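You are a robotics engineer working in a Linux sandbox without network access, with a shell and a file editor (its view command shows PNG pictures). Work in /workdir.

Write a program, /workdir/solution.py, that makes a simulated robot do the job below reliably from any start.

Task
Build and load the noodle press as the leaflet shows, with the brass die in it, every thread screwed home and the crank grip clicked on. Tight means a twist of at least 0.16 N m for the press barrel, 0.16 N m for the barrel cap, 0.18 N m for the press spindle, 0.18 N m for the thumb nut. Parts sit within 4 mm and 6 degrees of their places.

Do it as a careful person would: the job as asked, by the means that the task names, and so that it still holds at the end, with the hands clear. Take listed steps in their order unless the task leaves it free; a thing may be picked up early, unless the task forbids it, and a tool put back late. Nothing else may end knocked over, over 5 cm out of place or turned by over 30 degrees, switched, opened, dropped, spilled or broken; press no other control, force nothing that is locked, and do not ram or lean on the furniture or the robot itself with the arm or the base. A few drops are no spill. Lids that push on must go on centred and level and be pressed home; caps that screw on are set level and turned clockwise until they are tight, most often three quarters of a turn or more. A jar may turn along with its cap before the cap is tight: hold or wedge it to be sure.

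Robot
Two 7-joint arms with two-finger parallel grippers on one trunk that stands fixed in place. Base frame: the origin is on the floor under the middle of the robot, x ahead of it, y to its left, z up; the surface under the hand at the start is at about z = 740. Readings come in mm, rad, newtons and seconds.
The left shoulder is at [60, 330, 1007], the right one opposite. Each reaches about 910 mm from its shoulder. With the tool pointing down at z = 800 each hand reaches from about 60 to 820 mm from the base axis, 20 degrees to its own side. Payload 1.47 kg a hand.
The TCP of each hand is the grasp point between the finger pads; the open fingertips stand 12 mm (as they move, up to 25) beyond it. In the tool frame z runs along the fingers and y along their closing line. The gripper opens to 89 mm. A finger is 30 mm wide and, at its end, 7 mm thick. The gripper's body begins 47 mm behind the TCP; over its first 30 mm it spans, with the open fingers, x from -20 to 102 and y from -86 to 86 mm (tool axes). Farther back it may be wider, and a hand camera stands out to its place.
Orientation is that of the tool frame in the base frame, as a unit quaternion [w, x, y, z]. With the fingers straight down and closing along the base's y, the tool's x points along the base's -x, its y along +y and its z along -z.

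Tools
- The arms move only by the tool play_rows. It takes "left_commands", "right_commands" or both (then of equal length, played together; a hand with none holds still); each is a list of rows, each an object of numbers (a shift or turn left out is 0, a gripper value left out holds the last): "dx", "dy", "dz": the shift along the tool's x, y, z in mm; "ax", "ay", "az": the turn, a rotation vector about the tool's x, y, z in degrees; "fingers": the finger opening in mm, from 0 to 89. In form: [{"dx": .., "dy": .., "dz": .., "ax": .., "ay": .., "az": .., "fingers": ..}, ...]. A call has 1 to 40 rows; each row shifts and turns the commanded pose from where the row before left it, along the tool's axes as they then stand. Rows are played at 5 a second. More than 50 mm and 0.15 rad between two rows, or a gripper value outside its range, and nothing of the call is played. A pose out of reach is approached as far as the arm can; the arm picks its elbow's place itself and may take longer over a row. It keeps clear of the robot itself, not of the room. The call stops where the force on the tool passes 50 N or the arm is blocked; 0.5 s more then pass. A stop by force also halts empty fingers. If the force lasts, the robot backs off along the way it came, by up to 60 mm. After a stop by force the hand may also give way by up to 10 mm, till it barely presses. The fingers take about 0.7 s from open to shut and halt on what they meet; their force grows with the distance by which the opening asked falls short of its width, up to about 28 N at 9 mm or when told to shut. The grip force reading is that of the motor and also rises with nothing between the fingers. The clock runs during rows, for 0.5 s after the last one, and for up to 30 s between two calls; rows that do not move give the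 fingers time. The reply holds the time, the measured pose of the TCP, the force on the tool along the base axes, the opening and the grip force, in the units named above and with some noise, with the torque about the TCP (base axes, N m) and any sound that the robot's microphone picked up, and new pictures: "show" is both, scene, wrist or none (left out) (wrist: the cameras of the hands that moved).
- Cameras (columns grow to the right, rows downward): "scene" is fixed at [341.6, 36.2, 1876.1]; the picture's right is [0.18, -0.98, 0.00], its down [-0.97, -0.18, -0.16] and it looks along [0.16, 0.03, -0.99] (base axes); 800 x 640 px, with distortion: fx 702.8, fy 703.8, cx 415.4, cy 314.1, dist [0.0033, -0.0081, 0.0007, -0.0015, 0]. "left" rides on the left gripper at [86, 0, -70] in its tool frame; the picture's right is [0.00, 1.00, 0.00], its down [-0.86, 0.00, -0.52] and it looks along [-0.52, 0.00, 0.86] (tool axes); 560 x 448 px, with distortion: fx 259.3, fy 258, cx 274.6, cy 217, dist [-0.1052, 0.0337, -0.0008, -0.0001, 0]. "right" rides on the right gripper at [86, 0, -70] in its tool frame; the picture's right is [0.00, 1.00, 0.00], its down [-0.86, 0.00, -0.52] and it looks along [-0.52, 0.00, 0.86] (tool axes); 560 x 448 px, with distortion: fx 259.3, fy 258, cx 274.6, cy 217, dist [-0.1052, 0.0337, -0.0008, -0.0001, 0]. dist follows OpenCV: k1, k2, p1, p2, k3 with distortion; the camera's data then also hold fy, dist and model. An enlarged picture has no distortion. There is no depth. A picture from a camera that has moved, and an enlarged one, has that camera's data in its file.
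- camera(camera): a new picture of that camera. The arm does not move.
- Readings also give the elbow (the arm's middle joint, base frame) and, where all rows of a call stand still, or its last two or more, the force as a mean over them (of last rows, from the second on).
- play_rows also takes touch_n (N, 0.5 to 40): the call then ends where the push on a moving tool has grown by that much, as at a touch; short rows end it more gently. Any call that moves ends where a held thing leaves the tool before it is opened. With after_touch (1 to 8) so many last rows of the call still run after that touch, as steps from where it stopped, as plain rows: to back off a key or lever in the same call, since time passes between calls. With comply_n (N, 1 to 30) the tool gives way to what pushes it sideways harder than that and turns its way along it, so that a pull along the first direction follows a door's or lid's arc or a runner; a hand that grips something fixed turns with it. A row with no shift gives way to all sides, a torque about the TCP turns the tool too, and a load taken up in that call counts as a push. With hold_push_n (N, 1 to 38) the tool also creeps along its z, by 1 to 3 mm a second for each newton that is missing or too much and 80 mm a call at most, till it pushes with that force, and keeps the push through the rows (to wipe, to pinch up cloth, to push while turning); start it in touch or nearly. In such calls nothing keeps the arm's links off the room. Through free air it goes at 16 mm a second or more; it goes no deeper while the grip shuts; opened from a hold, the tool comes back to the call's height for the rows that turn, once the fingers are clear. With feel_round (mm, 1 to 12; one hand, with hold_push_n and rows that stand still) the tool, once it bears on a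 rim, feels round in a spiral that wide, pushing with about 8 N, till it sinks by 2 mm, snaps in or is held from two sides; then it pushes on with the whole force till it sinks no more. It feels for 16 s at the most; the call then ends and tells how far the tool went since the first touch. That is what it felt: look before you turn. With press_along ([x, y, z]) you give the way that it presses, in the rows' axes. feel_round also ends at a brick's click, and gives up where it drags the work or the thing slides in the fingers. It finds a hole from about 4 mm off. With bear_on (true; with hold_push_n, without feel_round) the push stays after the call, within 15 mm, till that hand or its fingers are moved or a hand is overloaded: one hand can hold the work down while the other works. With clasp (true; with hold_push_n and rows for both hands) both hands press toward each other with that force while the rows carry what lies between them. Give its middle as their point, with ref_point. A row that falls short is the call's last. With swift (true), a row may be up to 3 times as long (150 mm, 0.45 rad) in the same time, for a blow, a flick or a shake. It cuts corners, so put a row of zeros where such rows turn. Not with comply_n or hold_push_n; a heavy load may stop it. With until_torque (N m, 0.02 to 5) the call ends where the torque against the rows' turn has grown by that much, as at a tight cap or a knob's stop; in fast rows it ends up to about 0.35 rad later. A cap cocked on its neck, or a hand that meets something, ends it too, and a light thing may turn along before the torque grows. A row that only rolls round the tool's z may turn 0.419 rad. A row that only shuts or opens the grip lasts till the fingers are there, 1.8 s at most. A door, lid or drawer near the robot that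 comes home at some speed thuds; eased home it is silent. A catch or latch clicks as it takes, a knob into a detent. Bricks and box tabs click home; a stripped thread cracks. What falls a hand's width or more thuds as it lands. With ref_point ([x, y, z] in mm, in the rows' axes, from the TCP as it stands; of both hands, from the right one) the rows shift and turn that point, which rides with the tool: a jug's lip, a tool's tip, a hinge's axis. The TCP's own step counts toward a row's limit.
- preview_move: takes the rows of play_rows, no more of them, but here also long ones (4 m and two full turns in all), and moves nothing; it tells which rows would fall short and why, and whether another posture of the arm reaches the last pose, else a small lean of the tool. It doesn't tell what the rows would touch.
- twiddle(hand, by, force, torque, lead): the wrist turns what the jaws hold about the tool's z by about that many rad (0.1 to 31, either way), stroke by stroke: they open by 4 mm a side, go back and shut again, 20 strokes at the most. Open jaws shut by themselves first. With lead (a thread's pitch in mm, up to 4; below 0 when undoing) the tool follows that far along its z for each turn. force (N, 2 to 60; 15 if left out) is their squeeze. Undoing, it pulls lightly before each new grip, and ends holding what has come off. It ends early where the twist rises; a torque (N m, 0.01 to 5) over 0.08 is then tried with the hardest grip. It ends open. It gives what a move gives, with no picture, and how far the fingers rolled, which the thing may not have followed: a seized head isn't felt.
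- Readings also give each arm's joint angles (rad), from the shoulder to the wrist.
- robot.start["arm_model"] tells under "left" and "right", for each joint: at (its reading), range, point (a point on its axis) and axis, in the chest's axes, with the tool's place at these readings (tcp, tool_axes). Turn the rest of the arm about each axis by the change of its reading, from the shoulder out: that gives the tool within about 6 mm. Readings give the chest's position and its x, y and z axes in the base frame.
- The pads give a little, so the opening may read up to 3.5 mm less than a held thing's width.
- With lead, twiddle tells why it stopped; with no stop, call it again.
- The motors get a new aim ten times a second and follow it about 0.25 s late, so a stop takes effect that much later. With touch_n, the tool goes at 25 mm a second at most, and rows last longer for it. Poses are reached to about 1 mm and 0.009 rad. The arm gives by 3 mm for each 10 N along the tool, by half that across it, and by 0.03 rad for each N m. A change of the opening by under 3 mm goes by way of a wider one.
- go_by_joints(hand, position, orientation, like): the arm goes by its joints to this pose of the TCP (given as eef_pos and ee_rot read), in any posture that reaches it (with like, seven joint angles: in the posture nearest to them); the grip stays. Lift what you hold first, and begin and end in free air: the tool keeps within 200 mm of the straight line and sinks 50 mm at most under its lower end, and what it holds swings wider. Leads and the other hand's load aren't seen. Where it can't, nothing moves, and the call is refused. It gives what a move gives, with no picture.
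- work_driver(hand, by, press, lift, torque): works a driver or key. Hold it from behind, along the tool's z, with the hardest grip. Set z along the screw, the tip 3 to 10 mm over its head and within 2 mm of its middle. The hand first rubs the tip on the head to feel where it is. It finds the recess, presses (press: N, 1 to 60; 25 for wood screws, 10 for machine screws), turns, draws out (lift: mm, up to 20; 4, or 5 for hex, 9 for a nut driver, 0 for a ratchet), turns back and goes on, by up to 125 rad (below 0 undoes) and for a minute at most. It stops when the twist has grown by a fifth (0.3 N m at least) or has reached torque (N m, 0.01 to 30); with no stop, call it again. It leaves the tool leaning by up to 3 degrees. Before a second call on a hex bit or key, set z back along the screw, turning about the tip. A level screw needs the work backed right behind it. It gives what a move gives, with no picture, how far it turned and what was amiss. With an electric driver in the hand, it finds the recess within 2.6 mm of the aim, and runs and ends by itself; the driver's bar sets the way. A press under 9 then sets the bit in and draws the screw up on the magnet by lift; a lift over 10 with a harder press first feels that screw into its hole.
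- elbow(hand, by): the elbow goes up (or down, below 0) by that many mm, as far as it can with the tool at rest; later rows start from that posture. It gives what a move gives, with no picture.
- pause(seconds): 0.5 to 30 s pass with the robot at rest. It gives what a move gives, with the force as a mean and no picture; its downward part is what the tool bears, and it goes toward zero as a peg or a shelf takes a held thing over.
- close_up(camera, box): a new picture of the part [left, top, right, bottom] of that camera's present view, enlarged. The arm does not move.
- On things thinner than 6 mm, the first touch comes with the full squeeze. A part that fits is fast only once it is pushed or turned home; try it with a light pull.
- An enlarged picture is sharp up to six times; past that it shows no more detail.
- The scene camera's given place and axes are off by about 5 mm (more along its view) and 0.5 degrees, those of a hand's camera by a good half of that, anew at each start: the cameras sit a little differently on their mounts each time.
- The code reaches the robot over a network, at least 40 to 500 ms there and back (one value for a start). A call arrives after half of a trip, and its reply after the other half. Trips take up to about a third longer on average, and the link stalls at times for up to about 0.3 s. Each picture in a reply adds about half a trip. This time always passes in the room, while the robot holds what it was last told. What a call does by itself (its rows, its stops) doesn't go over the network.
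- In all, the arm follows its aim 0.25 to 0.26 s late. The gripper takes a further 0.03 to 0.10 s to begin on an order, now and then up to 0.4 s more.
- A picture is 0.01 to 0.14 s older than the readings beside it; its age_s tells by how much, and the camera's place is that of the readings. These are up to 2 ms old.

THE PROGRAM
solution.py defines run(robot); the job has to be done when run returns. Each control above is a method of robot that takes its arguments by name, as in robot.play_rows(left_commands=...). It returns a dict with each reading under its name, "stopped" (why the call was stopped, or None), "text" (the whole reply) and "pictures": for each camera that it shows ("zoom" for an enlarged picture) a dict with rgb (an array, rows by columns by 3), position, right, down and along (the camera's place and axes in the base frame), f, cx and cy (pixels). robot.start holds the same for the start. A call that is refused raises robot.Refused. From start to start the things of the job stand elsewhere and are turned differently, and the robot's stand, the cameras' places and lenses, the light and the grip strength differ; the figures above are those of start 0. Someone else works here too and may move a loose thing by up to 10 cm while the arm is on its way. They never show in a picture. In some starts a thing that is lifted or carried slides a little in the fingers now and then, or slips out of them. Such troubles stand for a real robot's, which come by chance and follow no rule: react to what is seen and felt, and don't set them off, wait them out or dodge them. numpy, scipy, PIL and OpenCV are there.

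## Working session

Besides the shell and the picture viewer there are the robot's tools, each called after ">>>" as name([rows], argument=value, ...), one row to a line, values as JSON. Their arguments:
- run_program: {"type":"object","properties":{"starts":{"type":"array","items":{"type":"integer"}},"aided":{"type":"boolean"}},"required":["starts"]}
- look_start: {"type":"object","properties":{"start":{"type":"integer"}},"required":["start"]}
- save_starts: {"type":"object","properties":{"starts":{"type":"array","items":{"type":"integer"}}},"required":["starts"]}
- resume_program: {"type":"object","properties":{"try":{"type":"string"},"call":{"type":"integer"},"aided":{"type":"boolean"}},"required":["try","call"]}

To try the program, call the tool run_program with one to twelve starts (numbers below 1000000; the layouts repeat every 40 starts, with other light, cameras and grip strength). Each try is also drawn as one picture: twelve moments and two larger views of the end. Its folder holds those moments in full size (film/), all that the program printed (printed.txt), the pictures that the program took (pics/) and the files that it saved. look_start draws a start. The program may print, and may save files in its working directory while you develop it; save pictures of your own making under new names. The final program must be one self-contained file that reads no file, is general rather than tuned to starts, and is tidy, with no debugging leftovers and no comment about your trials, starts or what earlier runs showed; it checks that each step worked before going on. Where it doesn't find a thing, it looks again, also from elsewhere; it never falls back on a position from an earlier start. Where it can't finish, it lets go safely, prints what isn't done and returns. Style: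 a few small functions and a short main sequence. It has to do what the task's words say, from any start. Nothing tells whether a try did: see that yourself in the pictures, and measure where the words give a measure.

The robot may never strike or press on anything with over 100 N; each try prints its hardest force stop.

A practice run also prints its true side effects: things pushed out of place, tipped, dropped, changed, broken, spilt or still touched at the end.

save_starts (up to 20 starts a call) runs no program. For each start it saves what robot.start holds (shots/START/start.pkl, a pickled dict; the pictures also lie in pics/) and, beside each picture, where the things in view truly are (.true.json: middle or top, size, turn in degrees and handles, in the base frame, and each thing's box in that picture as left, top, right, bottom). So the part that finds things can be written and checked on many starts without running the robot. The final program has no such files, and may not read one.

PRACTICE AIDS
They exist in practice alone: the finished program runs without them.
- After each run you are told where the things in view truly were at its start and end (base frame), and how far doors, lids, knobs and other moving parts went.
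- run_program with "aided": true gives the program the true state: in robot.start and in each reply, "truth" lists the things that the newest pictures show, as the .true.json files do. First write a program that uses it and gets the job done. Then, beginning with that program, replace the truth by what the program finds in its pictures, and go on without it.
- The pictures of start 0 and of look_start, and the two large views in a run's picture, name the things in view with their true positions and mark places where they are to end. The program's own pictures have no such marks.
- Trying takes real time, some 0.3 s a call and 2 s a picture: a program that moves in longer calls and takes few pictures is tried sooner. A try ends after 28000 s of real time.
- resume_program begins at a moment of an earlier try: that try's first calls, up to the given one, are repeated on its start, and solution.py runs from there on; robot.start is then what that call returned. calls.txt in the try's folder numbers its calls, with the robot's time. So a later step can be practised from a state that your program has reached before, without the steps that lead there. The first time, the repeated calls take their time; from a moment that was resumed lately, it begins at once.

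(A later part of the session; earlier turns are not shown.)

>>> run_program(starts=[21,61,23,28,68,101,103,104,105,106,107,109], aided=true)

```text
start 21: the program ran to its end; ended at 1594 s after 714 calls; force stops 0; side effects: none; picture: runs/049_start21/film.png
truly, at the start (base frame, mm): catch bowl middle [561.0, 97.0, 763.0], turned -84.0 degrees; fine die middle [787.0, 46.0, 747.0], turned -147.0 degrees; slotted die middle [596.0, 304.0, 747.0], turned -94.0 degrees; coarse die middle [685.0, 163.0, 747.0], turned -40.0 degrees; rice dough middle [684.0, -18.0, 769.0], turned 5.0 degrees; press piston middle [837.0, -304.0, 755.0], turned -136.0 degrees; press crank middle [866.0, -158.0, 759.0], turned 111.0 degrees; press barrel middle [753.0, 260.0, 792.0], turned 12.0 degrees; barrel cap middle [556.0, -439.0, 754.0], turned 44.0 degrees; press spindle middle [681.0, -109.0, 799.0], turned -56.0 degrees; thumb nut middle [675.0, -351.0, 747.0], turned 118.0 degrees; crank grip middle [728.0, -179.0, 791.0], turned -56.0 degrees; dough saucer middle [540.0, -330.0, 747.0], turned -90.0 degrees
truly, at the end (base frame, mm): catch bowl middle [567.0, -100.0, 783.0], turned -55.0 degrees; slotted die middle [565.0, 16.0, 762.0], turned -4.0 degrees; coarse die middle [564.0, -215.0, 762.0], turned -10.0 degrees; rice dough middle [565.0, -102.0, 888.0], turned 1.0 degrees; press crank middle [565.0, -134.0, 1047.0], turned -91.0 degrees; press barrel middle [565.0, -100.0, 898.0], turned 147.0 degrees; barrel cap middle [565.0, -100.0, 953.0], turned 94.0 degrees; press spindle middle [565.0, -100.0, 1001.0], turned -94.0 degrees; thumb nut middle [565.0, -100.0, 1048.0], turned 115.0 degrees; crank grip middle [564.0, -170.0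, 1061.0], turned -162.0 degrees
ran t1594 r1997 events 3 GOOD crank yaw -91.0

start 61: the program ran to its end; ended at 1266 s after 645 calls; force stops 0; side effects: none; picture: runs/049_start61/film.png
truly, at the start (base frame, mm): catch bowl middle [561.0, 97.0, 763.0], turned -84.0 degrees; fine die middle [787.0, 46.0, 747.0], turned -147.0 degrees; slotted die middle [596.0, 304.0, 747.0], turned -94.0 degrees; coarse die middle [685.0, 163.0, 747.0], turned -40.0 degrees; rice dough middle [684.0, -18.0, 769.0], turned 5.0 degrees; press piston middle [837.0, -304.0, 755.0], turned -136.0 degrees; press crank middle [866.0, -158.0, 759.0], turned 111.0 degrees; press barrel middle [753.0, 260.0, 792.0], turned 12.0 degrees; barrel cap middle [556.0, -439.0, 754.0], turned 44.0 degrees; press spindle middle [681.0, -109.0, 799.0], turned -56.0 degrees; thumb nut middle [674.0, -351.0, 747.0], turned 118.0 degrees; crank grip middle [728.0, -179.0, 791.0], turned -56.0 degrees; dough saucer middle [540.0, -330.0, 747.0], turned -90.0 degrees; spindle rack middle [706.0, -146.0, 761.0], turned -56.0 degrees
truly, at the end (base frame, mm): catch bowl middle [567.0, -100.0, 783.0], turned -56.0 degrees; slotted die middle [564.0, 15.0, 762.0], turned -19.0 degrees; coarse die middle [566.0, -215.0, 762.0], turned -10.0 degrees; rice dough middle [566.0, -101.0, 888.0], turned 2.0 degrees; press crank middle [565.0, -134.0, 1047.0], turned -90.0 degrees; press barrel middle [565.0, -100.0, 898.0], turned 147.0 degrees; barrel cap middle [565.0, -100.0, 953.0], turned 90.0 degrees; press spindle middle [565.0, -100.0, 1001.0], turned -92.0 degrees; thumb nut middle [565.0, -100.0, 1048.0], turned 111.0 degrees; crank grip middle [565.0, -170.0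, 1061.0], turned -132.0 degrees
ran t1266 r1734 events 1 GOOD crank yaw -90.0

start 23: the program ran to its end; ended at 1237 s after 586 calls; force stops 0; side effects: none; picture: runs/049_start23/film.png
truly, at the start (base frame, mm): catch bowl middle [594.0, 277.0, 763.0], turned -83.0 degrees; fine die middle [697.0, 418.0, 747.0], turned -163.0 degrees; slotted die middle [344.0, 295.0, 747.0], turned -66.0 degrees; coarse die middle [522.0, 475.0, 747.0], turned 171.0 degrees; rice dough middle [577.0, -299.0, 769.0], turned 37.0 degrees; press piston middle [377.0, -86.0, 755.0], turned 119.0 degrees; press crank middle [719.0, -237.0, 759.0], turned -48.0 degrees; press barrel middle [731.0, 249.0, 792.0], turned -178.0 degrees; barrel cap middle [375.0, -315.0, 754.0], turned 158.0 degrees; press spindle middle [667.0, 106.0, 799.0], turned -66.0 degrees; thumb nut middle [604.0, -125.0, 747.0], turned -14.0 degrees; crank grip middle [702.0, 29.0, 791.0], turned -66.0 degrees; dough saucer middle [490.0, -180.0, 747.0], turned -90.0 degrees; spindle rack middle [686.0, 65.0, 761.0], turned -66.0 degrees
truly, at the end (base frame, mm): catch bowl middle [517.0, 50.0, 783.0], turned -161.0 degrees; slotted die middle [513.0, 163.0, 762.0], turned 13.0 degrees; coarse die middle [515.0, -64.0, 762.0], turned 66.0 degrees; press crank middle [515.0, 16.0, 1047.0], turned -90.0 degrees; press barrel middle [515.0, 50.0, 898.0], turned -29.0 degrees; barrel cap middle [515.0, 50.0, 953.0], turned -156.0 degrees; press spindle middle [515.0, 50.0, 1001.0], turned -119.0 degrees; thumb nut middle [515.0, 50.0, 1048.0], turned 44.0 degrees; crank grip middle [514.0, -20.0, 1061.0], turned 31.0 degrees
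ran t1237 r1636 events 0 GOOD crank yaw -90.0

start 28: the program ran to its end; ended at 1653 s after 794 calls; force stops 0; side effects: none; picture: runs/049_start28/film.png
truly, at the start (base frame, mm): catch bowl middle [537.0, 208.0, 763.0], turned -158.0 degrees; fine die middle [713.0, -53.0, 747.0], turned -85.0 degrees; slotted die middle [338.0, -91.0, 747.0], turned 170.0 degrees; coarse die middle [652.0, 46.0, 747.0], turned 71.0 degrees; rice dough middle [716.0, -417.0, 769.0], turned 16.0 degrees; press piston middle [855.0, -153.0, 755.0], turned 27.0 degrees; press crank middle [705.0, -156.0, 759.0], turned 52.0 degrees; press barrel middle [759.0, 89.0, 792.0], turned 78.0 degrees; barrel cap middle [450.0, -148.0, 754.0], turned -94.0 degrees; press spindle middle [680.0, -250.0, 799.0], turned -75.0 degrees; thumb nut middle [542.0, -509.0, 747.0], turned -83.0 degrees; crank grip middle [703.0, -332.0, 791.0], turned -75.0 degrees; dough saucer middle [540.0, -380.0, 747.0], turned -90.0 degrees
truly, at the end (base frame, mm): catch bowl middle [567.0, -150.0, 783.0], turned 123.0 degrees; slotted die middle [565.0, -35.0, 762.0], turned -145.0 degrees; coarse die middle [565.0, -266.0, 762.0], turned 111.0 degrees; press crank middle [564.0, -184.0, 1047.0], turned -92.0 degrees; press barrel middle [565.0, -150.0, 898.0], turned -132.0 degrees; barrel cap middle [565.0, -150.0, 953.0], turned 124.0 degrees; press spindle middle [565.0, -150.0, 1001.0], turned -109.0 degrees; thumb nut middle [565.0, -150.0, 1048.0], turned -79.0 degrees; crank grip middle [563.0, -220.0, 1061.0], turned -75.0 degrees
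ran t1653 r2048 events 4 GOOD crank yaw -92.0

start 68: the program ran to its end; ended at 1301 s after 604 calls; force stops 0; side effects: none; picture: runs/049_start68/film.png
truly, at the start (base frame, mm): catch bowl middle [537.0, 208.0, 763.0], turned -158.0 degrees; fine die middle [713.0, -53.0, 747.0], turned -85.0 degrees; slotted die middle [338.0, -91.0, 747.0], turned 170.0 degrees; coarse die middle [652.0, 45.0, 747.0], turned 70.0 degrees; rice dough middle [716.0, -417.0, 769.0], turned 16.0 degrees; press piston middle [855.0, -153.0, 755.0], turned 27.0 degrees; press crank middle [705.0, -156.0, 759.0], turned 52.0 degrees; press barrel middle [759.0, 89.0, 792.0], turned 78.0 degrees; barrel cap middle [450.0, -148.0, 754.0], turned -94.0 degrees; press spindle middle [680.0, -250.0, 799.0], turned -75.0 degrees; thumb nut middle [542.0, -509.0, 747.0], turned -83.0 degrees; crank grip middle [703.0, -332.0, 791.0], turned -75.0 degrees; dough saucer middle [540.0, -380.0, 747.0], turned -90.0 degrees; spindle rack middle [692.0, -294.0, 761.0], turned -75.0 degrees
truly, at the end (base frame, mm): catch bowl middle [567.0, -150.0, 783.0], turned 126.0 degrees; slotted die middle [565.0, -36.0, 762.0], turned -145.0 degrees; coarse die middle [565.0, -266.0, 762.0], turned 116.0 degrees; press piston middle [565.0, -150.0, 932.0], turned -3.0 degrees; press crank middle [563.0, -184.0, 1047.0], turned -92.0 degrees; press barrel middle [565.0, -150.0, 898.0], turned -133.0 degrees; barrel cap middle [565.0, -150.0, 953.0], turned 130.0 degrees; press spindle middle [565.0, -150.0, 1001.0], turned -109.0 degrees; thumb nut middle [565.0, -150.0, 1048.0], turned -79.0 degrees; crank grip middle [562.0, -220.0, 1061.0], turned -60.0 degrees
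ran t1300 r1758 events 0 GOOD crank yaw -92.0

start 101: the program ran to its end; ended at 1368 s after 634 calls; force stops 0; side effects: none; picture: runs/049_start101/film.png
truly, at the start (base frame, mm): catch bowl middle [561.0, 97.0, 763.0], turned -84.0 degrees; fine die middle [787.0, 46.0, 747.0], turned -147.0 degrees; slotted die middle [596.0, 304.0, 747.0], turned -94.0 degrees; coarse die middle [685.0, 163.0, 747.0], turned -40.0 degrees; rice dough middle [684.0, -18.0, 769.0], turned 5.0 degrees; press piston middle [837.0, -304.0, 755.0], turned -136.0 degrees; press crank middle [866.0, -158.0, 759.0], turned 111.0 degrees; press barrel middle [753.0, 260.0, 792.0], turned 12.0 degrees; barrel cap middle [556.0, -439.0, 754.0], turned 44.0 degrees; press spindle middle [681.0, -109.0, 799.0], turned -56.0 degrees; thumb nut middle [674.0, -351.0, 747.0], turned 118.0 degrees; crank grip middle [728.0, -179.0, 791.0], turned -56.0 degrees
truly, at the end (base frame, mm): catch bowl middle [567.0, -100.0, 783.0], turned -55.0 degrees; slotted die middle [565.0, 15.0, 762.0], turned -4.0 degrees; coarse die middle [565.0, -216.0, 762.0], turned -10.0 degrees; rice dough middle [566.0, -101.0, 888.0], turned 2.0 degrees; press crank middle [566.0, -134.0, 1047.0], turned -89.0 degrees; press barrel middle [565.0, -100.0, 898.0], turned 148.0 degrees; barrel cap middle [565.0, -100.0, 953.0], turned 96.0 degrees; press spindle middle [565.0, -100.0, 1001.0], turned -93.0 degrees; thumb nut middle [565.0, -100.0, 1048.0], turned 118.0 degrees; crank grip middle [566.0, -170.0, 1061.0], turned -133.0 degrees
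ran t1368 r1729 events 2 GOOD crank yaw -89.0

start 103: the program ran to its end; ended at 1346 s after 606 calls; force stops 0; side effects: none; picture: runs/049_start103/film.png
truly, at the start (base frame, mm): catch bowl middle [594.0, 277.0, 763.0], turned -83.0 degrees; fine die middle [697.0, 418.0, 747.0], turned -163.0 degrees; slotted die middle [344.0, 295.0, 747.0], turned -66.0 degrees; coarse die middle [522.0, 475.0, 747.0], turned 171.0 degrees; rice dough middle [577.0, -299.0, 769.0], turned 37.0 degrees; press piston middle [377.0, -86.0, 755.0], turned 119.0 degrees; press crank middle [719.0, -237.0, 759.0], turned -48.0 degrees; press barrel middle [731.0, 249.0, 792.0], turned -178.0 degrees; barrel cap middle [375.0, -315.0, 754.0], turned 158.0 degrees; press spindle middle [667.0, 106.0, 799.0], turned -66.0 degrees; thumb nut middle [604.0, -125.0, 747.0], turned -14.0 degrees; crank grip middle [702.0, 29.0, 791.0], turned -66.0 degrees; dough saucer middle [490.0, -180.0, 747.0], turned -90.0 degrees; spindle rack middle [686.0, 65.0, 761.0], turned -66.0 degrees
truly, at the end (base frame, mm): catch bowl middle [517.0, 50.0, 783.0], turned -162.0 degrees; slotted die middle [515.0, 164.0, 762.0], turned -9.0 degrees; coarse die middle [515.0, -66.0, 762.0], turned 51.0 degrees; press crank middle [514.0, 16.0, 1047.0], turned -93.0 degrees; press barrel middle [515.0, 50.0, 898.0], turned -29.0 degrees; barrel cap middle [515.0, 50.0, 953.0], turned -157.0 degrees; press spindle middle [515.0, 50.0, 1001.0], turned -129.0 degrees; thumb nut middle [515.0, 50.0, 1048.0], turned 42.0 degrees; crank grip middle [512.0, -20.0, 1061.0], turned 14.0 degrees
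ran t1345 r1723 events 1 GOOD crank yaw -93.0

start 104: the program ran to its end; ended at 1782 s after 832 calls; force stops 0; side effects: none; picture: runs/049_start104/film.png
truly, at the start (base frame, mm): catch bowl middle [420.0, 209.0, 763.0], turned 44.0 degrees; fine die middle [628.0, 127.0, 747.0], turned 127.0 degrees; slotted die middle [533.0, 396.0, 747.0], turned -15.0 degrees; coarse die middle [665.0, 248.0, 747.0], turned -25.0 degrees; rice dough middle [581.0, -369.0, 769.0], turned -104.0 degrees; press piston middle [272.0, -67.0, 755.0], turned 126.0 degrees; press crank middle [805.0, -10.0, 759.0], turned 40.0 degrees; press barrel middle [697.0, 28.0, 792.0], turned -107.0 degrees; barrel cap middle [721.0, -340.0, 754.0], turned 142.0 degrees; press spindle middle [679.0, -61.0, 799.0], turned -102.0 degrees; thumb nut middle [698.0, -219.0, 747.0], turned 40.0 degrees; crank grip middle [661.0, -144.0, 791.0], turned -102.0 degrees; dough saucer middle [490.0, -230.0, 747.0], turned -90.0 degrees
truly, at the end (base frame, mm): catch bowl middle [516.0, 0.0, 783.0], turned -16.0 degrees; slotted die middle [516.0, 115.0, 762.0], turned -106.0 degrees; coarse die middle [514.0, -114.0, 762.0], turned -100.0 degrees; press crank middle [516.0, -34.0, 1047.0], turned -88.0 degrees; press barrel middle [515.0, 0.0, 898.0], turned 73.0 degrees; barrel cap middle [515.0, 0.0, 953.0], turned 172.0 degrees; press spindle middle [515.0, 0.0, 1001.0], turned -142.0 degrees; thumb nut middle [515.0, 0.0, 1048.0], turned 72.0 degrees; crank grip middle [517.0, -70.0, 1061.0], turned -90.0 degrees
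ran t1781 r2163 events 3 GOOD crank yaw -88.0

start 105: the program ran to its end; ended at 1698 s after 877 calls; force stops 0; side effects: none; picture: runs/049_start105/film.png
truly, at the start (base frame, mm): catch bowl middle [427.0, 199.0, 763.0], turned -88.0 degrees; fine die middle [767.0, 172.0, 747.0], turned -14.0 degrees; slotted die middle [603.0, 249.0, 747.0], turned 145.0 degrees; coarse die middle [662.0, 349.0, 747.0], turned 32.0 degrees; rice dough middle [828.0, -289.0, 769.0], turned 34.0 degrees; press piston middle [417.0, -301.0, 755.0], turned 133.0 degrees; press crank middle [636.0, -360.0, 759.0], turned 82.0 degrees; press barrel middle [671.0, 86.0, 792.0], turned 126.0 degrees; barrel cap middle [777.0, -188.0, 754.0], turned 70.0 degrees; press spindle middle [685.0, -74.0, 799.0], turned -87.0 degrees; thumb nut middle [664.0, -244.0, 747.0], turned -158.0 degrees; crank grip middle [689.0, -159.0, 791.0], turned -87.0 degrees; charcoal basket middle [493.0, -980.0, 768.0], turned -90.0 degrees
truly, at the end (base frame, mm): catch bowl middle [567.0, 0.0, 783.0], turned -59.0 degrees; slotted die middle [566.0, 114.0, 762.0], turned 85.0 degrees; coarse die middle [564.0, -116.0, 762.0], turned 94.0 degrees; press crank middle [566.0, -34.0, 1047.0], turned -88.0 degrees; press barrel middle [565.0, 0.0, 898.0], turned -69.0 degrees; barrel cap middle [565.0, 0.0, 953.0], turned 85.0 degrees; press spindle middle [565.0, 0.0, 1001.0], turned -118.0 degrees; thumb nut middle [565.0, 0.0, 1048.0], turned 24.0 degrees; crank grip middle [568.0, -70.0, 1061.0], turned -67.0 degrees
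ran t1697 r2072 events 2 GOOD crank yaw -88.0

start 106: the program ran to its end; ended at 1497 s after 640 calls; force stops 0; side effects: none; picture: runs/049_start106/film.png
truly, at the start (base frame, mm): catch bowl middle [462.0, 98.0, 763.0], turned -121.0 degrees; fine die middle [800.0, 1.0, 747.0], turned 170.0 degrees; slotted die middle [727.0, 174.0, 747.0], turned -157.0 degrees; coarse die middle [685.0, -105.0, 747.0], turned -31.0 degrees; rice dough middle [779.0, -386.0, 769.0], turned -58.0 degrees; press piston middle [416.0, -496.0, 755.0], turned -129.0 degrees; press crank middle [800.0, -131.0, 759.0], turned 84.0 degrees; press barrel middle [683.0, 62.0, 792.0], turned 90.0 degrees; barrel cap middle [582.0, -535.0, 754.0], turned -178.0 degrees; press spindle middle [673.0, -192.0, 799.0], turned -88.0 degrees; thumb nut middle [642.0, -401.0, 747.0], turned -11.0 degrees; crank grip middle [675.0, -277.0, 791.0], turned -88.0 degrees; dough saucer middle [540.0, -330.0, 747.0], turned -90.0 degrees; spindle rack middle [674.0, -237.0, 761.0], turned -88.0 degrees
truly, at the end (base frame, mm): catch bowl middle [567.0, -100.0, 783.0], turned -178.0 degrees; fine die middle [565.0, -101.0, 852.0], turned -175.0 degrees; slotted die middle [565.0, 14.0, 762.0], turned -81.0 degrees; coarse die middle [564.0, -217.0, 762.0], turned 12.0 degrees; press crank middle [566.0, -134.0, 1047.0], turned -90.0 degrees; press barrel middle [565.0, -100.0, 898.0], turned -106.0 degrees; barrel cap middle [565.0, -100.0, 953.0], turned -132.0 degrees; press spindle middle [565.0, -100.0, 1001.0], turned -123.0 degrees; thumb nut middle [565.0, -100.0, 1048.0], turned -24.0 degrees; crank grip middle [566.0, -170.0, 1061.0], turned -58.0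 degrees
ran t1496 r1843 events 0 GOOD crank yaw -90.0

start 107: the program ran to its end; ended at 1411 s after 690 calls; force stops 0; side effects: none; picture: runs/049_start107/film.png
truly, at the start (base frame, mm): catch bowl middle [508.0, 325.0, 763.0], turned 98.0 degrees; fine die middle [734.0, 85.0, 747.0], turned -134.0 degrees; slotted die middle [696.0, 260.0, 747.0], turned -92.0 degrees; coarse die middle [637.0, 360.0, 747.0], turned -95.0 degrees; rice dough middle [565.0, -242.0, 769.0], turned 149.0 degrees; press piston middle [345.0, -112.0, 755.0], turned -46.0 degrees; press crank middle [689.0, -269.0, 759.0], turned 17.0 degrees; press barrel middle [746.0, 353.0, 792.0], turned 64.0 degrees; barrel cap middle [427.0, 89.0, 754.0], turned -161.0 degrees; press spindle middle [691.0, -18.0, 799.0], turned -62.0 degrees; thumb nut middle [824.0, -76.0, 747.0], turned -70.0 degrees; crank grip middle [731.0, -93.0, 791.0], turned -62.0 degrees; dough saucer middle [540.0, -130.0, 747.0], turned -90.0 degrees
truly, at the end (base frame, mm): catch bowl middle [566.0, 100.0, 783.0], turned 9.0 degrees; slotted die middle [565.0, 215.0, 762.0], turned 6.0 degrees; coarse die middle [564.0, -14.0, 762.0], turned -20.0 degrees; press crank middle [563.0, 66.0, 1047.0], turned -92.0 degrees; press barrel middle [565.0, 100.0, 898.0], turned -145.0 degrees; barrel cap middle [565.0, 100.0, 953.0], turned -145.0 degrees; press spindle middle [565.0, 100.0, 1001.0], turned -108.0 degrees; thumb nut middle [565.0, 100.0, 1048.0], turned -93.0 degrees; crank grip middle [562.0, 30.0, 1061.0], turned -45.0 degrees
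ran t1411 r1769 events 1 GOOD crank yaw -92.0

start 109: the program ran to its end; ended at 1724 s after 727 calls; force stops 0; side effects: none; picture: runs/049_start109/film.png
truly, at the start (base frame, mm): catch bowl middle [489.0, 80.0, 763.0], turned 4.0 degrees; fine die middle [729.0, -253.0, 747.0], turned -6.0 degrees; slotted die middle [386.0, 232.0, 747.0], turned -78.0 degrees; coarse die middle [571.0, 220.0, 747.0], turned -35.0 degrees; rice dough middle [366.0, -212.0, 769.0], turned -125.0 degrees; press piston middle [574.0, -506.0, 755.0], turned 45.0 degrees; press crank middle [680.0, -21.0, 759.0], turned -24.0 degrees; press barrel middle [720.0, 88.0, 792.0], turned -43.0 degrees; barrel cap middle [667.0, -478.0, 754.0], turned -146.0 degrees; press spindle middle [630.0, -156.0, 799.0], turned -89.0 degrees; thumb nut middle [578.0, -383.0, 747.0], turned 13.0 degrees; crank grip middle [632.0, -241.0, 791.0], turned -89.0 degrees; dough saucer middle [490.0, -380.0, 747.0], turned -90.0 degrees; spindle rack middle [631.0, -201.0, 761.0], turned -89.0 degrees
truly, at the end (base frame, mm): catch bowl middle [517.0, -150.0, 783.0], turned -60.0 degrees; slotted die middle [515.0, -35.0, 762.0], turned -63.0 degrees; coarse die middle [516.0, -265.0, 762.0], turned -4.0 degrees; press crank middle [515.0, -184.0, 1047.0], turned -90.0 degrees; press barrel middle [515.0, -150.0, 898.0], turned 112.0 degrees; barrel cap middle [515.0, -150.0, 953.0], turned -103.0 degrees; press spindle middle [515.0, -150.0, 1001.0], turned -137.0 degrees; thumb nut middle [515.0, -150.0, 1048.0], turned 6.0 degrees; crank grip middle [515.0, -220.0, 1061.0], turned -73.0 degrees
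ran t1723 r1998 events 4 GOOD crank yaw -90.0
```

```bash
cd /workdir; for s in 21 61 23 28 68 101 103 104 105 106 107 109; do echo == $s; grep -h '^!!\|UNTWIST\|heard' runs/049_start$s/trace.txt | grep -v snap | cut -c1-170; grep -h 'is_home press spindle' runs/049_start$s/trace.txt | sed 's/.*T\[/T[/'; grep -h 'yaws' runs/049_start$s/trace.txt; done; for s in 104 105; do sed -n '/LAB -5/,/take.*grip/p' runs/049_start$s/trace.txt | cut -c1-200; done
```

```text
== 21
!! the right arm fell short
UNTWIST right [  31.   38.  -14.   48. -171.  -95.  175.] [ 496. -130. 1067.   25.    0.   -0.]
!! the press crank slipped out of the fingers
!! the press crank slipped out of the fingers
T[565, -100, 1001] yaw-92 tilt0 z[948, 1055]
   yaws press barrel:147.0 barrel cap:94.0 press spindle:-96.0 press crank:-93.0 thumb nut:113.0
   yaws press barrel:147.0 barrel cap:94.0 press spindle:-94.0 press crank:-91.0 thumb nut:115.0
   yaws press barrel:147.0 barrel cap:94.0 press spindle:-94.0 press crank:-91.0 thumb nut:115.0
== 61
!! the right arm fell short
UNTWIST right [  30.   39.  -14.   47. -171.  -95.  175.] [ 500. -129. 1060.   24.   -0.    0.]
T[565, -100, 1001] yaw-93 tilt0 z[948, 1055]
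   yaws press barrel:147.0 barrel cap:90.0 press spindle:-93.0 press crank:-90.0 thumb nut:111.0
   yaws press barrel:147.0 barrel cap:90.0 press spindle:-93.0 press crank:-90.0 thumb nut:111.0
== 23
T[515, 50, 1001] yaw-119 tilt0 z[948, 1055]
   yaws press barrel:-29.0 barrel cap:-156.0 press spindle:-126.0 press crank:-98.0 thumb nut:36.0
   yaws press barrel:-29.0 barrel cap:-156.0 press spindle:-119.0 press crank:-90.0 thumb nut:44.0
   yaws press barrel:-29.0 barrel cap:-156.0 press spindle:-119.0 press crank:-90.0 thumb nut:44.0
== 28
!! the coarse die is not where it was
!! the coarse die slipped out of the fingers
!! the barrel cap slipped out of the fingers
   [568 t1144] play_ro [486.6, -127.1, 1115.3] F [0.5, -1.0, -2.2] 0.1 heard: thud, thud | stopped in row 19 (right hand): the held thing left the tool
!! the press crank slipped out of the fingers
T[565, -150, 1001] yaw-108 tilt0 z[948, 1055]
   yaws press barrel:-132.0 barrel cap:124.0 press spindle:-109.0 press crank:-92.0 thumb nut:-80.0
   yaws press barrel:-132.0 barrel cap:124.0 press spindle:-109.0 press crank:-92.0 thumb nut:-80.0
== 68
T[565, -150, 1001] yaw-108 tilt0 z[948, 1055]
   yaws press barrel:-133.0 barrel cap:130.0 press spindle:-109.0 press crank:-92.0 thumb nut:-79.0
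   yaws press barrel:-133.0 barrel cap:130.0 press spindle:-109.0 press crank:-92.0 thumb nut:-79.0
== 101
!! the right arm fell short
UNTWIST right [  30.   39.  -14.   47. -171.  -95.  175.] [ 500. -131. 1061.   24.   -0.    0.]
!! the press barrel slipped out of the fingers
T[565, -100, 1001] yaw-93 tilt0 z[948, 1055]
   yaws press barrel:148.0 barrel cap:96.0 press spindle:-95.0 press crank:-92.0 thumb nut:116.0
   yaws press barrel:148.0 barrel cap:96.0 press spindle:-95.0 press crank:-92.0 thumb nut:116.0
== 103
!! the slotted die is not where it was
T[515, 50, 1001] yaw-128 tilt0 z[948, 1055]
   yaws press barrel:-29.0 barrel cap:-157.0 press spindle:-129.0 press crank:-93.0 thumb nut:42.0
   yaws press barrel:-29.0 barrel cap:-157.0 press spindle:-129.0 press crank:-93.0 thumb nut:42.0
   yaws press barrel:-29.0 barrel cap:-157.0 press spindle:-129.0 press crank:-92.0 thumb nut:42.0
== 104
!! the fine die is not where it was
!! the fine die slipped out of the fingers
!! the press crank slipped out of the fingers
T[515, 0, 1001] yaw-149 tilt0 z[948, 1055]
   yaws press barrel:73.0 barrel cap:172.0 press spindle:-145.0 press crank:-87.0 thumb nut:71.0
   yaws press barrel:73.0 barrel cap:172.0 press spindle:-145.0 press crank:-88.0 thumb nut:70.0
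   yaws press barrel:73.0 barrel cap:172.0 press spindle:-147.0 press crank:-92.0 thumb nut:67.0
   yaws press barrel:73.0 barrel cap:172.0 press spindle:-146.0 press crank:-91.0 thumb nut:68.0
   yaws press barrel:73.0 barrel cap:172.0 press spindle:-138.0 press crank:-82.0 thumb nut:77.0
   yaws press barrel:73.0 barrel cap:172.0 press spindle:-142.0 press crank:-88.0 thumb nut:72.0
   yaws press barrel:73.0 barrel cap:172.0 press spindle:-142.0 press crank:-88.0 thumb nut:72.0
== 105
!! the press crank is not where it was
!! the thumb nut slipped out of the fingers
UNTWIST right [50.  5. -5. 81.  1. 94.  0.] [ 410.   13. 1150.   44.    0.    0.]
T[565, 0, 1001] yaw-124 tilt0 z[948, 1055]
   yaws press barrel:-69.0 barrel cap:85.0 press spindle:-123.0 press crank:-90.0 thumb nut:19.0
   yaws press barrel:-69.0 barrel cap:85.0 press spindle:-124.0 press crank:-93.0 thumb nut:18.0
   yaws press barrel:-69.0 barrel cap:85.0 press spindle:-122.0 press crank:-90.0 thumb nut:20.0
   yaws press barrel:-69.0 barrel cap:85.0 press spindle:-116.0 press crank:-83.0 thumb nut:27.0
   yaws press barrel:-69.0 barrel cap:85.0 press spindle:-118.0 press crank:-87.0 thumb nut:24.0
   yaws press barrel:-69.0 barrel cap:85.0 press spindle:-118.0 press crank:-88.0 thumb nut:24.0
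== 106
T[565, -100, 1001] yaw-123 tilt0 z[948, 1055]
   yaws press barrel:-106.0 barrel cap:-132.0 press spindle:-123.0 press crank:-90.0 thumb nut:-24.0
   yaws press barrel:-106.0 barrel cap:-132.0 press spindle:-123.0 press crank:-90.0 thumb nut:-24.0
== 107
!! the slotted die is not where it was
T[565, 100, 1001] yaw-107 tilt0 z[948, 1055]
   yaws press barrel:-145.0 barrel cap:-145.0 press spindle:-108.0 press crank:-92.0 thumb nut:-93.0
   yaws press barrel:-145.0 barrel cap:-145.0 press spindle:-108.0 press crank:-92.0 thumb nut:-93.0
== 109
!! the fine die slipped out of the fingers
   [251 t490] play_ro [612.4, -196.4, 909.9] F [0.2, 1.2, 1.7] 0.0 heard: thud | stopped in row 11 (right hand): the held thing left the tool
!! the fine die slipped out of the fingers
!! the barrel cap is not where it was
   [542 t1234] play_ro [575.1, -81.0, 1074.1] F [-0.9, -0.2, -0.2] 0.0 heard: thud | stopped in row 14 (left hand): the held thing left the tool
!! the press crank slipped out of the fingers
T[515, -150, 1001] yaw-138 tilt0 z[948, 1055]
   yaws press barrel:112.0 barrel cap:-103.0 press spindle:-140.0 press crank:-93.0 thumb nut:3.0
   yaws press barrel:112.0 barrel cap:-103.0 press spindle:-137.0 press crank:-90.0 thumb nut:6.0
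   yaws press barrel:112.0 barrel cap:-103.0 press spindle:-137.0 press crank:-90.0 thumb nut:6.0
LAB -5
true_crank t1557 r1958 #691
   [701 t1576] play_ro [510.8, -69.1, 1077.2] F [3.7, 1.0, -0.7] 10.4 
 see#83 t1584 find_crank press crank q0.42 mid[ 513.   -33.3 1047.5] yaw-92 change[-0.2  0.  -4.1] T[513, -34, 1047] yaw-92 tilt0 z[1028, 1067]
   yaws press barrel:73.0 barrel cap:172.0 press spindle:-147.0 press crank:-92.0 thumb nut:67.0
true_crank t1584 r1982 #707
   [720 t1607] play_ro [514.2, -69.5, 1077.0] F [0.2, 0.6, 0.3] 10.3 
 see#84 t1614 find_crank press crank q0.43 mid[ 513.8  -33.1 1047.5] yaw-91 change[-0.2  0.1 -1.1] T[514, -34, 1047] yaw-91 tilt0 z[1028, 1067]
   yaws press barrel:73.0 barrel cap:172.0 press spindle:-146.0 press crank:-91.0 thumb nut:68.0
LAB after T[515, 0, 1001] yaw-146 tilt0 z[948, 1055] T[515, 0, 1048] yaw68 tilt0 z[1040, 1055] T[515, 0, 953] yaw172 tilt0 z[939, 967] T[515, 0, 898] yaw73 tilt0 z[845, 950]
LAB 8
true_crank t1614 r2007 #726
   [743 t1642] play_ro [525.2, -68.7, 1077.2] F [-0.7, 0.5, 0.6] 10.3 
 see#85 t1650 find_crank press crank q0.43 mid[ 519.3  -33.1 1047.5] yaw-82 change[ 0.3 -0.3  8.9] T[519, -34, 1047] yaw-82 tilt0 z[1028, 1067]
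   yaws press barrel:73.0 barrel cap:172.0 press spindle:-138.0 press crank:-82.0 thumb nut:77.0
true_crank t1650 r2038 #749
   [766 t1678] play_ro [516.0, -70.0, 1076.7] F [4.9, -0.8, -1.6] 10.3 
 see#86 t1685 find_crank press crank q0.44 mid[ 515.5  -33.1 1047.5] yaw-88 change[-0.5  0.2  2.1] T[516, -34, 1047] yaw-88 tilt0 z[1028, 1067]
   yaws press barrel:73.0 barrel cap:172.0 press spindle:-142.0 press crank:-88.0 thumb nut:72.0
true_crank t1685 r2071 #772
   [790 t1714] play_ro [515.6, -69.3, 1077.5] F [1.3, 0.3, -1.0] 9.9 
LAB after T[515, 0, 1001] yaw-142 tilt0 z[948, 1055] T[515, 0, 1048] yaw72 tilt0 z[1040, 1055] T[515, 0, 953] yaw172 tilt0 z[939, 967] T[515, 0, 898] yaw73 tilt0 z[845, 950]
take t1718 r2095 #793 crank grip
LAB -5
true_crank t1489 r1879 #732
   [750 t1514] play_ro [560.6, -63.9, 1077.3] F [3.9, -0.7, -0.2] 9.5 
 see#85 t1521 find_crank press crank q0.45 mid[ 563.4  -34.6 1047.5] yaw-92 change[-0.3 -0.1 -2.1] T[563, -34, 1047] yaw-93 tilt0 z[1028, 1067]
   yaws press barrel:-69.0 barrel cap:85.0 press spindle:-124.0 press crank:-93.0 thumb nut:18.0
true_crank t1521 r1907 #756
   [769 t1542] play_ro [565.1, -64.4, 1076.6] F [-2.0, -0.2, 0.2] 10.3 
 see#86 t1548 find_crank press crank q0.47 mid[ 564.7  -34.5 1047.5] yaw-90 change[-0.4  0.1 -0.1] T[565, -34, 1047] yaw-90 tilt0 z[1028, 1067]
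   yaws press barrel:-69.0 barrel cap:85.0 press spindle:-122.0 press crank:-90.0 thumb nut:20.0
LAB after T[565, 0, 1001] yaw-122 tilt0 z[948, 1055] T[565, 0, 1048] yaw20 tilt0 z[1040, 1055] T[565, 0, 953] yaw85 tilt0 z[939, 967] T[565, 0, 898] yaw-69 tilt0 z[845, 950]
LAB 8
true_crank t1548 r1932 #775
   [786 t1566] play_ro [574.6, -63.0, 1076.4] F [-0.3, 0.4, -0.8] 10.4 
 see#87 t1573 find_crank press crank q0.46 mid[ 569.1  -34.1 1047.5] yaw-83 change[0.2 0.1 7.2] T[569, -34, 1047] yaw-83 tilt0 z[1028, 1067]
   yaws press barrel:-69.0 barrel cap:85.0 press spindle:-116.0 press crank:-83.0 thumb nut:27.0
true_crank t1573 r1953 #792
   [805 t1593] play_ro [566.8, -63.8, 1076.2] F [3.6, -1.0, -1.1] 11.1 
 see#88 t1600 find_crank press crank q0.46 mid[ 566.8  -34.6 1047.5] yaw-87 change[-0.2 -0.   3.2] T[567, -34, 1047] yaw-87 tilt0 z[1028, 1067]
   yaws press barrel:-69.0 barrel cap:85.0 press spindle:-118.0 press crank:-87.0 thumb nut:24.0
true_crank t1600 r1975 #811
   [828 t1624] play_ro [565.9, -64.1, 1076.9] F [2.7, -0.1, -0.1] 10.8 
LAB after T[565, 0, 1001] yaw-118 tilt0 z[948, 1055] T[565, 0, 1048] yaw24 tilt0 z[1040, 1055] T[565, 0, 953] yaw85 tilt0 z[939, 967] T[565, 0, 898] yaw-69 tilt0 z[845, 950]
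take t1627 r1998 #831 crank grip
```

```bash
cd /workdir; for r in 048_start23 049_start23 049_start103 049_start28 049_start104 049_start105 049_start109; do echo == $r; sed -n '/^take.*spindle/,/is_home press spindle/p' runs/$r/trace.txt | cut -c1-200; done; grep -h "is_home barrel cap" runs/04[89]_start{21,61,101,28,68,23,103}/trace.txt | cut -c1-150
```

```text
== 048_start23
take t720 r923 #392 press spindle
 see#54 t739 take press spindle q0.49 mid[666.8 105.9 799.2] yaw115 change[-0.4  0.4] T[667, 106, 799] yaw-66 tilt0 z[746, 853]
  took left [667. 106. 897. -20.   0.   0.] 24.9 J [ 0.3  0.7  0.   1.3 -0.   1.2  0. ]
 see#55 t756 check_load press spindle q0.37 mid[ 515.8   49.6 1077.9] yaw-30 change[3.5] T[516, 50, 1078] yaw-76 tilt0 z[1024, 1131]
insert t756 r970 #415 left [ 515.   50. 1113.  -30.   -0.    0.]
   [423 t767] play_ro touch_n=4 [514.5, 50.1, 1048.4] F [-0.4, 2.2, -0.5] 24.9 stopped in row 10 (left hand): TOUCH; the commanded pose now lies on the row's line, as far along as t
  inserted True [515.2  50.3 960. ] aim [515.1  49.5 960. ] J [ 0.4  0.2  0.1  1.6 -0.   1.4  0.1]
screw t769 r988 #425 press spindle
   [427 t831] twiddle by=30.0 [515.1, 50.1, 1038.0] F [0.7, 0.5, -0.6] 38.4 fingers rolled: 18.5 | strokes: 7
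   [428 t868] twiddle by=15.774333882308142 [515.3, 50.9, 1037.2] F [-0.4, -0.3, -0.3] 39.4 fingers rolled: 4.747 | strokes: 4 | stopped: the twist at the wrist rose to the torque asked for
snug t869 r1110 #429 left [ 515.   51. 1037. -114.   -0.    0.]
 see#56 t883 is_home press spindle q0.68 mid[ 514.8   49.5 1001.2] yaw-0 change[-0.3 -0.1] T[515, 50, 1001] yaw-112 tilt0 z[948, 1055]
== 049_start23
take t674 r850 #372 press spindle
 see#47 t694 take press spindle q0.48 mid[667.2 105.7 799.2] yaw112 change[-1.1 -0.2] T[667, 106, 799] yaw-66 tilt0 z[746, 853]
  took left [667. 106. 897. -23.   0.   0.] 25.2 J [ 0.3  0.7  0.   1.3 -0.   1.2 -0. ]
 see#48 t712 check_load press spindle q0.39 mid[ 514.8   49.5 1078.6] yaw-30 change[3.1] T[515, 50, 1079] yaw-73 tilt0 z[1025, 1132]
insert t712 r898 #398 left [ 515.   50. 1113.  -30.   -0.    0.]
   [402 t719] play_ro touch_n=4 [514.9, 50.3, 1047.8] F [-0.2, -1.4, -1.3] 25.2 stopped in row 11 (left hand): TOUCH; the commanded pose now lies on the row's line, as far along as t
  inserted True [514.8  49.9 959.9] aim [515.1  49.5 960. ] J [ 0.5  0.2  0.1  1.6 -0.   1.4  0. ]
screw t722 r910 #404 press spindle
   [406 t783] twiddle by=30.0 [515.0, 49.5, 1037.1] F [0.0, -0.3, 1.2] 39.0 fingers rolled: 18.5 | strokes: 7
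   [407 t828] twiddle by=15.774333882308142 [514.7, 49.9, 1035.5] F [-0.1, -0.7, 0.4] 38.1 fingers rolled: 4.346 | strokes: 5 | stopped: the twist at the wrist rose to the torque asked for
snug t829 r1062 #408 left [ 515.   50. 1036.    0.   -0.    0.]
 see#49 t840 is_home press spindle q0.68 mid[ 515.1   49.4 1001.2] yaw-0 change[-0.1 -0.1] T[515, 50, 1001] yaw-119 tilt0 z[948, 1055]
== 049_start103
take t716 r915 #382 press spindle
 see#54 t736 take press spindle q0.46 mid[666.5 106.5 799.2] yaw115 change[0.2 0.1] T[667, 106, 799] yaw-66 tilt0 z[746, 853]
  took left [666. 106. 897. -20.   0.   0.] 25.3 J [ 0.3  0.7  0.   1.3 -0.   1.2  0. ]
 see#55 t752 check_load press spindle q0.40 mid[ 514.4   49.9 1078.7] yaw-30 change[4.9] T[515, 50, 1077] yaw-76 tilt0 z[1024, 1131]
insert t752 r960 #404 left [ 515.   50. 1113.  -30.   -0.    0.]
   [408 t759] play_ro touch_n=4 [514.4, 50.2, 1048.3] F [-0.8, 1.3, -1.6] 25.3 stopped in row 10 (left hand): TOUCH; the commanded pose now lies on the row's line, as far along as t
  inserted True [514.4  50.4 959.9] aim [514.6  49.6 960. ] J [ 0.4  0.2  0.1  1.6 -0.   1.4  0. ]
screw t761 r972 #410 press spindle
   [412 t824] twiddle by=30.0 [515.1, 49.9, 1036.6] F [-0.5, 0.0, 0.1] 38.2 fingers rolled: 18.5 | strokes: 7
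   [413 t892] twiddle by=15.774333882308142 [515.1, 50.2, 1034.8] F [-1.0, 0.5, -0.3] 38.9 fingers rolled: 8.063 | strokes: 8 | stopped: the twist at the wrist rose to the torque asked for
snug t893 r1154 #414 left [ 515.   50. 1035.   61.   -0.   -0.]
 see#56 t909 is_home press spindle q0.68 mid[ 514.7   50.2 1001.2] yaw-0 change[0.  0.5] T[515, 50, 1001] yaw-128 tilt0 z[948, 1055]
== 049_start28
take t970 r1269 #507 press spindle
 see#70 t979 take press spindle q0.47 mid[ 679.5 -251.   799.2] yaw105 change[-1.3 -0.2] T[680, -250, 799] yaw-75 tilt0 z[746, 853]
  took right [ 680. -251.  897.   -0.    0.    0.] 25.2 J [ 0.1  0.6  0.1  1.4 -0.1  1.1  0.2]
 see#71 t998 check_load press spindle q0.27 mid[ 566.  -150.7 1080.3] yaw15 change[5.4] T[567, -151, 1078] yaw-60 tilt0 z[1025, 1132]
insert t998 r1307 #528 right [ 566. -151. 1113.   15.   -0.    0.]
   [536 t1009] play_ro touch_n=4 [564.9, -150.1, 1048.1] F [-2.1, 0.7, 0.1] 25.2 stopped in row 10 (right hand): TOUCH; the commanded pose now lies on the row's line, as far along as 
  inserted True [ 564.4 -150.   960.1] aim [ 565.3 -150.7  960. ] J [ 0.2  0.2  0.2  1.6 -0.   1.4  0.1]
screw t1011 r1325 #538 press spindle
   [540 t1074] twiddle by=30.0 [564.7, -150.2, 1036.9] F [1.3, 0.3, 0.3] 38.4 fingers rolled: 18.326 | strokes: 7
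   [541 t1106] twiddle by=15.948333882308141 [564.9, -150.0, 1036.6] F [0.3, -0.4, 0.3] 38.4 fingers rolled: 3.316 | strokes: 4 | stopped: the twist at the wrist rose to the torque asked for
snug t1107 r1456 #542 right [ 565. -150. 1037.   29.   -0.    0.]
   [544 t1112] play_ro [565.0, -149.9, 1036.6] F [0.1, -0.2, 0.1] 25.2 stopped in row 7 (right hand): the torque grew by the amount asked
 see#72 t1119 is_home press spindle q0.70 mid[ 565.3 -151.  1001.2] yaw-0 change[ 0.1 -0.2] T[565, -150, 1001] yaw-108 tilt0 z[948, 1055]
== 049_start104
take t1012 r1319 #507 press spindle
 see#70 t1023 take press spindle q0.50 mid[678.5 -60.3 799.2] yaw78 change[-0.6 -0.4] T[679, -61, 799] yaw-102 tilt0 z[746, 853]
  took right [679. -60. 897.  18.   0.   0.] 26.0 J [ 0.3  0.8  0.2  1.1 -0.1  1.3  0.2]
 see#71 t1044 check_load press spindle q0.36 mid[ 514.9    0.5 1078.4] yaw30 change[3.3] T[515, 1, 1078] yaw-90 tilt1 z[1025, 1132]
insert t1044 r1362 #528 right [ 515.    1. 1113.   30.    0.    0.]
   [532 t1051] play_ro touch_n=4 [514.5, -0.2, 1048.2] F [0.8, -1.9, -4.9] 26.0 stopped in row 10 (right hand): TOUCH; the commanded pose now lies on the row's line, as far along as 
   [534 t1070] play_ro hold_push_n=8 feel_round=4 [514.3, 0.2, 1046.6] F [1.1, -0.5, 6.0] 26.0 the right tool went since the first touch: [-0.5, -0.2, -1.5]
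  inserted True [514.7   1.  958.3] aim [514.7   0.7 960. ] J [ 0.4  0.3  0.3  1.5 -0.1  1.4  0.2]
screw t1074 r1413 #537 press spindle
   [539 t1137] twiddle by=30.0 [514.5, -0.4, 1034.7] F [0.3, 0.5, -0.3] 38.5 fingers rolled: 18.326 | strokes: 7
   [540 t1160] twiddle by=15.948333882308141 [514.9, -0.1, 1033.9] F [-0.2, -0.6, 0.7] 39.0 fingers rolled: 1.501 | strokes: 3 | stopped: the twist at the wrist rose to the torque asked for
snug t1162 r1532 #541 right [ 515.   -0. 1034.    9.    0.    0.]
   [543 t1164] play_ro [514.9, -0.0, 1033.9] F [-0.1, -0.4, -0.1] 25.7 stopped in row 3 (right hand): the torque grew by the amount asked
 see#72 t1172 is_home press spindle q0.71 mid[ 515.     0.6 1001.2] yaw0 change[ 0.4 -0.1] T[515, 0, 1001] yaw-149 tilt0 z[948, 1055]
== 049_start105
take t801 r1035 #441 press spindle
 see#53 t810 take press spindle q0.50 mid[684.8 -74.7 799.2] yaw93 change[-0.7 -0.2] T[685, -74, 799] yaw-87 tilt0 z[746, 853]
  took right [685. -75. 897.  18.   0.   0.] 25.1 J [ 0.3  0.8  0.1  1.1 -0.1  1.3  0.1]
 see#54 t833 check_load press spindle q0.33 mid[ 564.7    0.8 1078.9] yaw30 change[3.1] T[565, 1, 1079] yaw-75 tilt1 z[1025, 1133]
insert t833 r1073 #467 right [ 564.   -0. 1113.   30.    0.    0.]
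   [475 t843] play_ro touch_n=4 [564.2, -0.4, 1047.6] F [-0.8, -1.6, -0.5] 25.1 stopped in row 9 (right hand): TOUCH; the commanded pose now lies on the row's line, as far along as t
  inserted True [564.3  -0.6 959.6] aim [564.8  -0.1 960. ] J [ 0.5  0.5  0.2  1.2 -0.1  1.5  0.1]
screw t845 r1090 #477 press spindle
   [479 t909] twiddle by=30.0 [565.1, -0.4, 1037.5] F [-0.6, 0.1, -0.8] 38.8 fingers rolled: 18.5 | strokes: 7
   [480 t931] twiddle by=15.774333882308142 [565.1, -0.1, 1037.4] F [-0.6, 0.6, 0.0] 38.8 fingers rolled: 0.716 | strokes: 2 | stopped: the twist at the wrist rose to the torque asked for
snug t932 r1201 #481 right [ 565.   -0. 1037.   47.   -0.   -0.]
   [483 t937] play_ro [565.1, -0.2, 1037.4] F [-0.4, 1.0, 0.4] 25.1 stopped in row 10 (right hand): the torque grew by the amount asked
 see#55 t945 is_home press spindle q0.70 mid[ 565.     0.  1001.2] yaw0 change[0.2 0.1] T[565, 0, 1001] yaw-124 tilt0 z[948, 1055]
== 049_start109
take t1007 r1224 #472 press spindle
 see#68 t1020 take press spindle q0.53 mid[ 629.5 -156.9  799.2] yaw90 change[-1.9  0.1] T[630, -156, 799] yaw-89 tilt0 z[746, 853]
  took right [ 630. -157.  897.   15.    0.    0.] 25.1 J [ 0.1  0.5  0.3  1.6 -0.1  1.1  0.1]
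 see#69 t1041 check_load press spindle q0.32 mid[ 514.9 -151.2 1081.1] yaw15 change[6.7] T[516, -151, 1078] yaw-89 tilt0 z[1024, 1131]
insert t1041 r1267 #492 right [ 515. -151. 1113.   15.    0.    0.]
   [500 t1054] play_ro touch_n=4 [515.5, -150.2, 1050.3] F [-0.8, 0.3, -0.9] 25.1 stopped in row 10 (right hand): TOUCH; the commanded pose now lies on the row's line, as far along as 
   [502 t1073] play_ro hold_push_n=8 feel_round=4 [513.9, -150.4, 1047.4] F [4.5, 3.9, 3.3] 25.1 the right tool went since the first touch: [-0.7, -0.5, -0.4]
  inserted True [ 515.1 -150.   959.3] aim [ 514.9 -150.9  960. ] J [ 0.1  0.   0.3  1.8 -0.   1.3  0.1]
screw t1078 r1325 #505 press spindle
   [507 t1142] twiddle by=30.0 [515.3, -149.5, 1036.4] F [-0.9, 0.0, 0.3] 38.4 fingers rolled: 18.151 | strokes: 7
   [508 t1174] twiddle by=16.123333882308142 [515.1, -149.9, 1035.9] F [-0.8, 0.9, -0.7] 38.4 fingers rolled: 1.693 | strokes: 4 | stopped: the twist at the wrist rose to the torque asked for
snug t1176 r1450 #509 right [ 515. -150. 1036.   58.    1.   -0.]
   [511 t1179] play_ro [515.2, -149.9, 1035.9] F [0.3, 0.0, 0.5] 24.9 stopped in row 4 (right hand): the torque grew by the amount asked
 see#70 t1189 is_home press spindle q0.71 mid[ 515.  -151.1 1001.2] yaw0 change[ 0.1 -0.2] T[515, -150, 1001] yaw-138 tilt0 z[948, 1055]
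 see#52 t885 is_home barrel cap q0.68 mid[ 565.5 -100.   952. ] yaw0 change[ 0.1 -0. ] T[565, -100, 952] yaw89 tilt0 z[938, 966]
 see#54 t944 is_home barrel cap q0.68 mid[ 565.5 -100.3  952. ] yaw-0 change[ 0.  -0.2] T[565, -100, 952] yaw94 tilt0 z[938, 966]
 see#52 t819 is_home barrel cap q0.69 mid[ 565.4 -100.9  952. ] yaw-0 change[ 0.3 -0.4] T[565, -100, 952] yaw90 tilt0 z[938, 966]
 see#47 t750 is_home barrel cap q0.65 mid[ 565.3 -100.8  952. ] yaw0 change[ 0.2 -0.3] T[565, -100, 952] yaw90 tilt0 z[938, 966]
 see#54 t856 is_home barrel cap q0.68 mid[ 565.9 -101.   952. ] yaw-0 change[ 0.4 -0.5] T[565, -100, 952] yaw96 tilt0 z[938, 966]
 see#54 t863 is_home barrel cap q0.66 mid[ 565.2 -151.   952. ] yaw-0 change[-0.1 -0.1] T[565, -150, 952] yaw130 tilt0 z[938, 966]
 see#68 t970 is_home barrel cap q0.66 mid[ 565.3 -151.   952. ] yaw-0 change[ 0.  -0.3] T[565, -150, 952] yaw124 tilt0 z[938, 966]
 see#54 t864 is_home barrel cap q0.69 mid[ 565.3 -150.3  952. ] yaw-0 change[ 0.2 -0.3] T[565, -150, 952] yaw128 tilt0 z[938, 966]
 see#47 t775 is_home barrel cap q0.68 mid[ 565.3 -150.2  952. ] yaw-0 change[ 0.2 -0.2] T[565, -150, 952] yaw130 tilt0 z[938, 966]
 see#52 t720 is_home barrel cap q0.69 mid[515.6  50.3 952. ] yaw-0 change[ 0.3 -0.3] T[515, 50, 952] yaw-157 tilt0 z[938, 966]
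 see#45 t674 is_home barrel cap q0.70 mid[515.5  50.2 952. ] yaw-0 change[ 0.3 -0.2] T[515, 50, 952] yaw-156 tilt0 z[938, 966]
 see#52 t716 is_home barrel cap q0.67 mid[514.2  49.4 952. ] yaw-0 change[ 0.6 -0.3] T[515, 50, 952] yaw-157 tilt0 z[938, 966]
```

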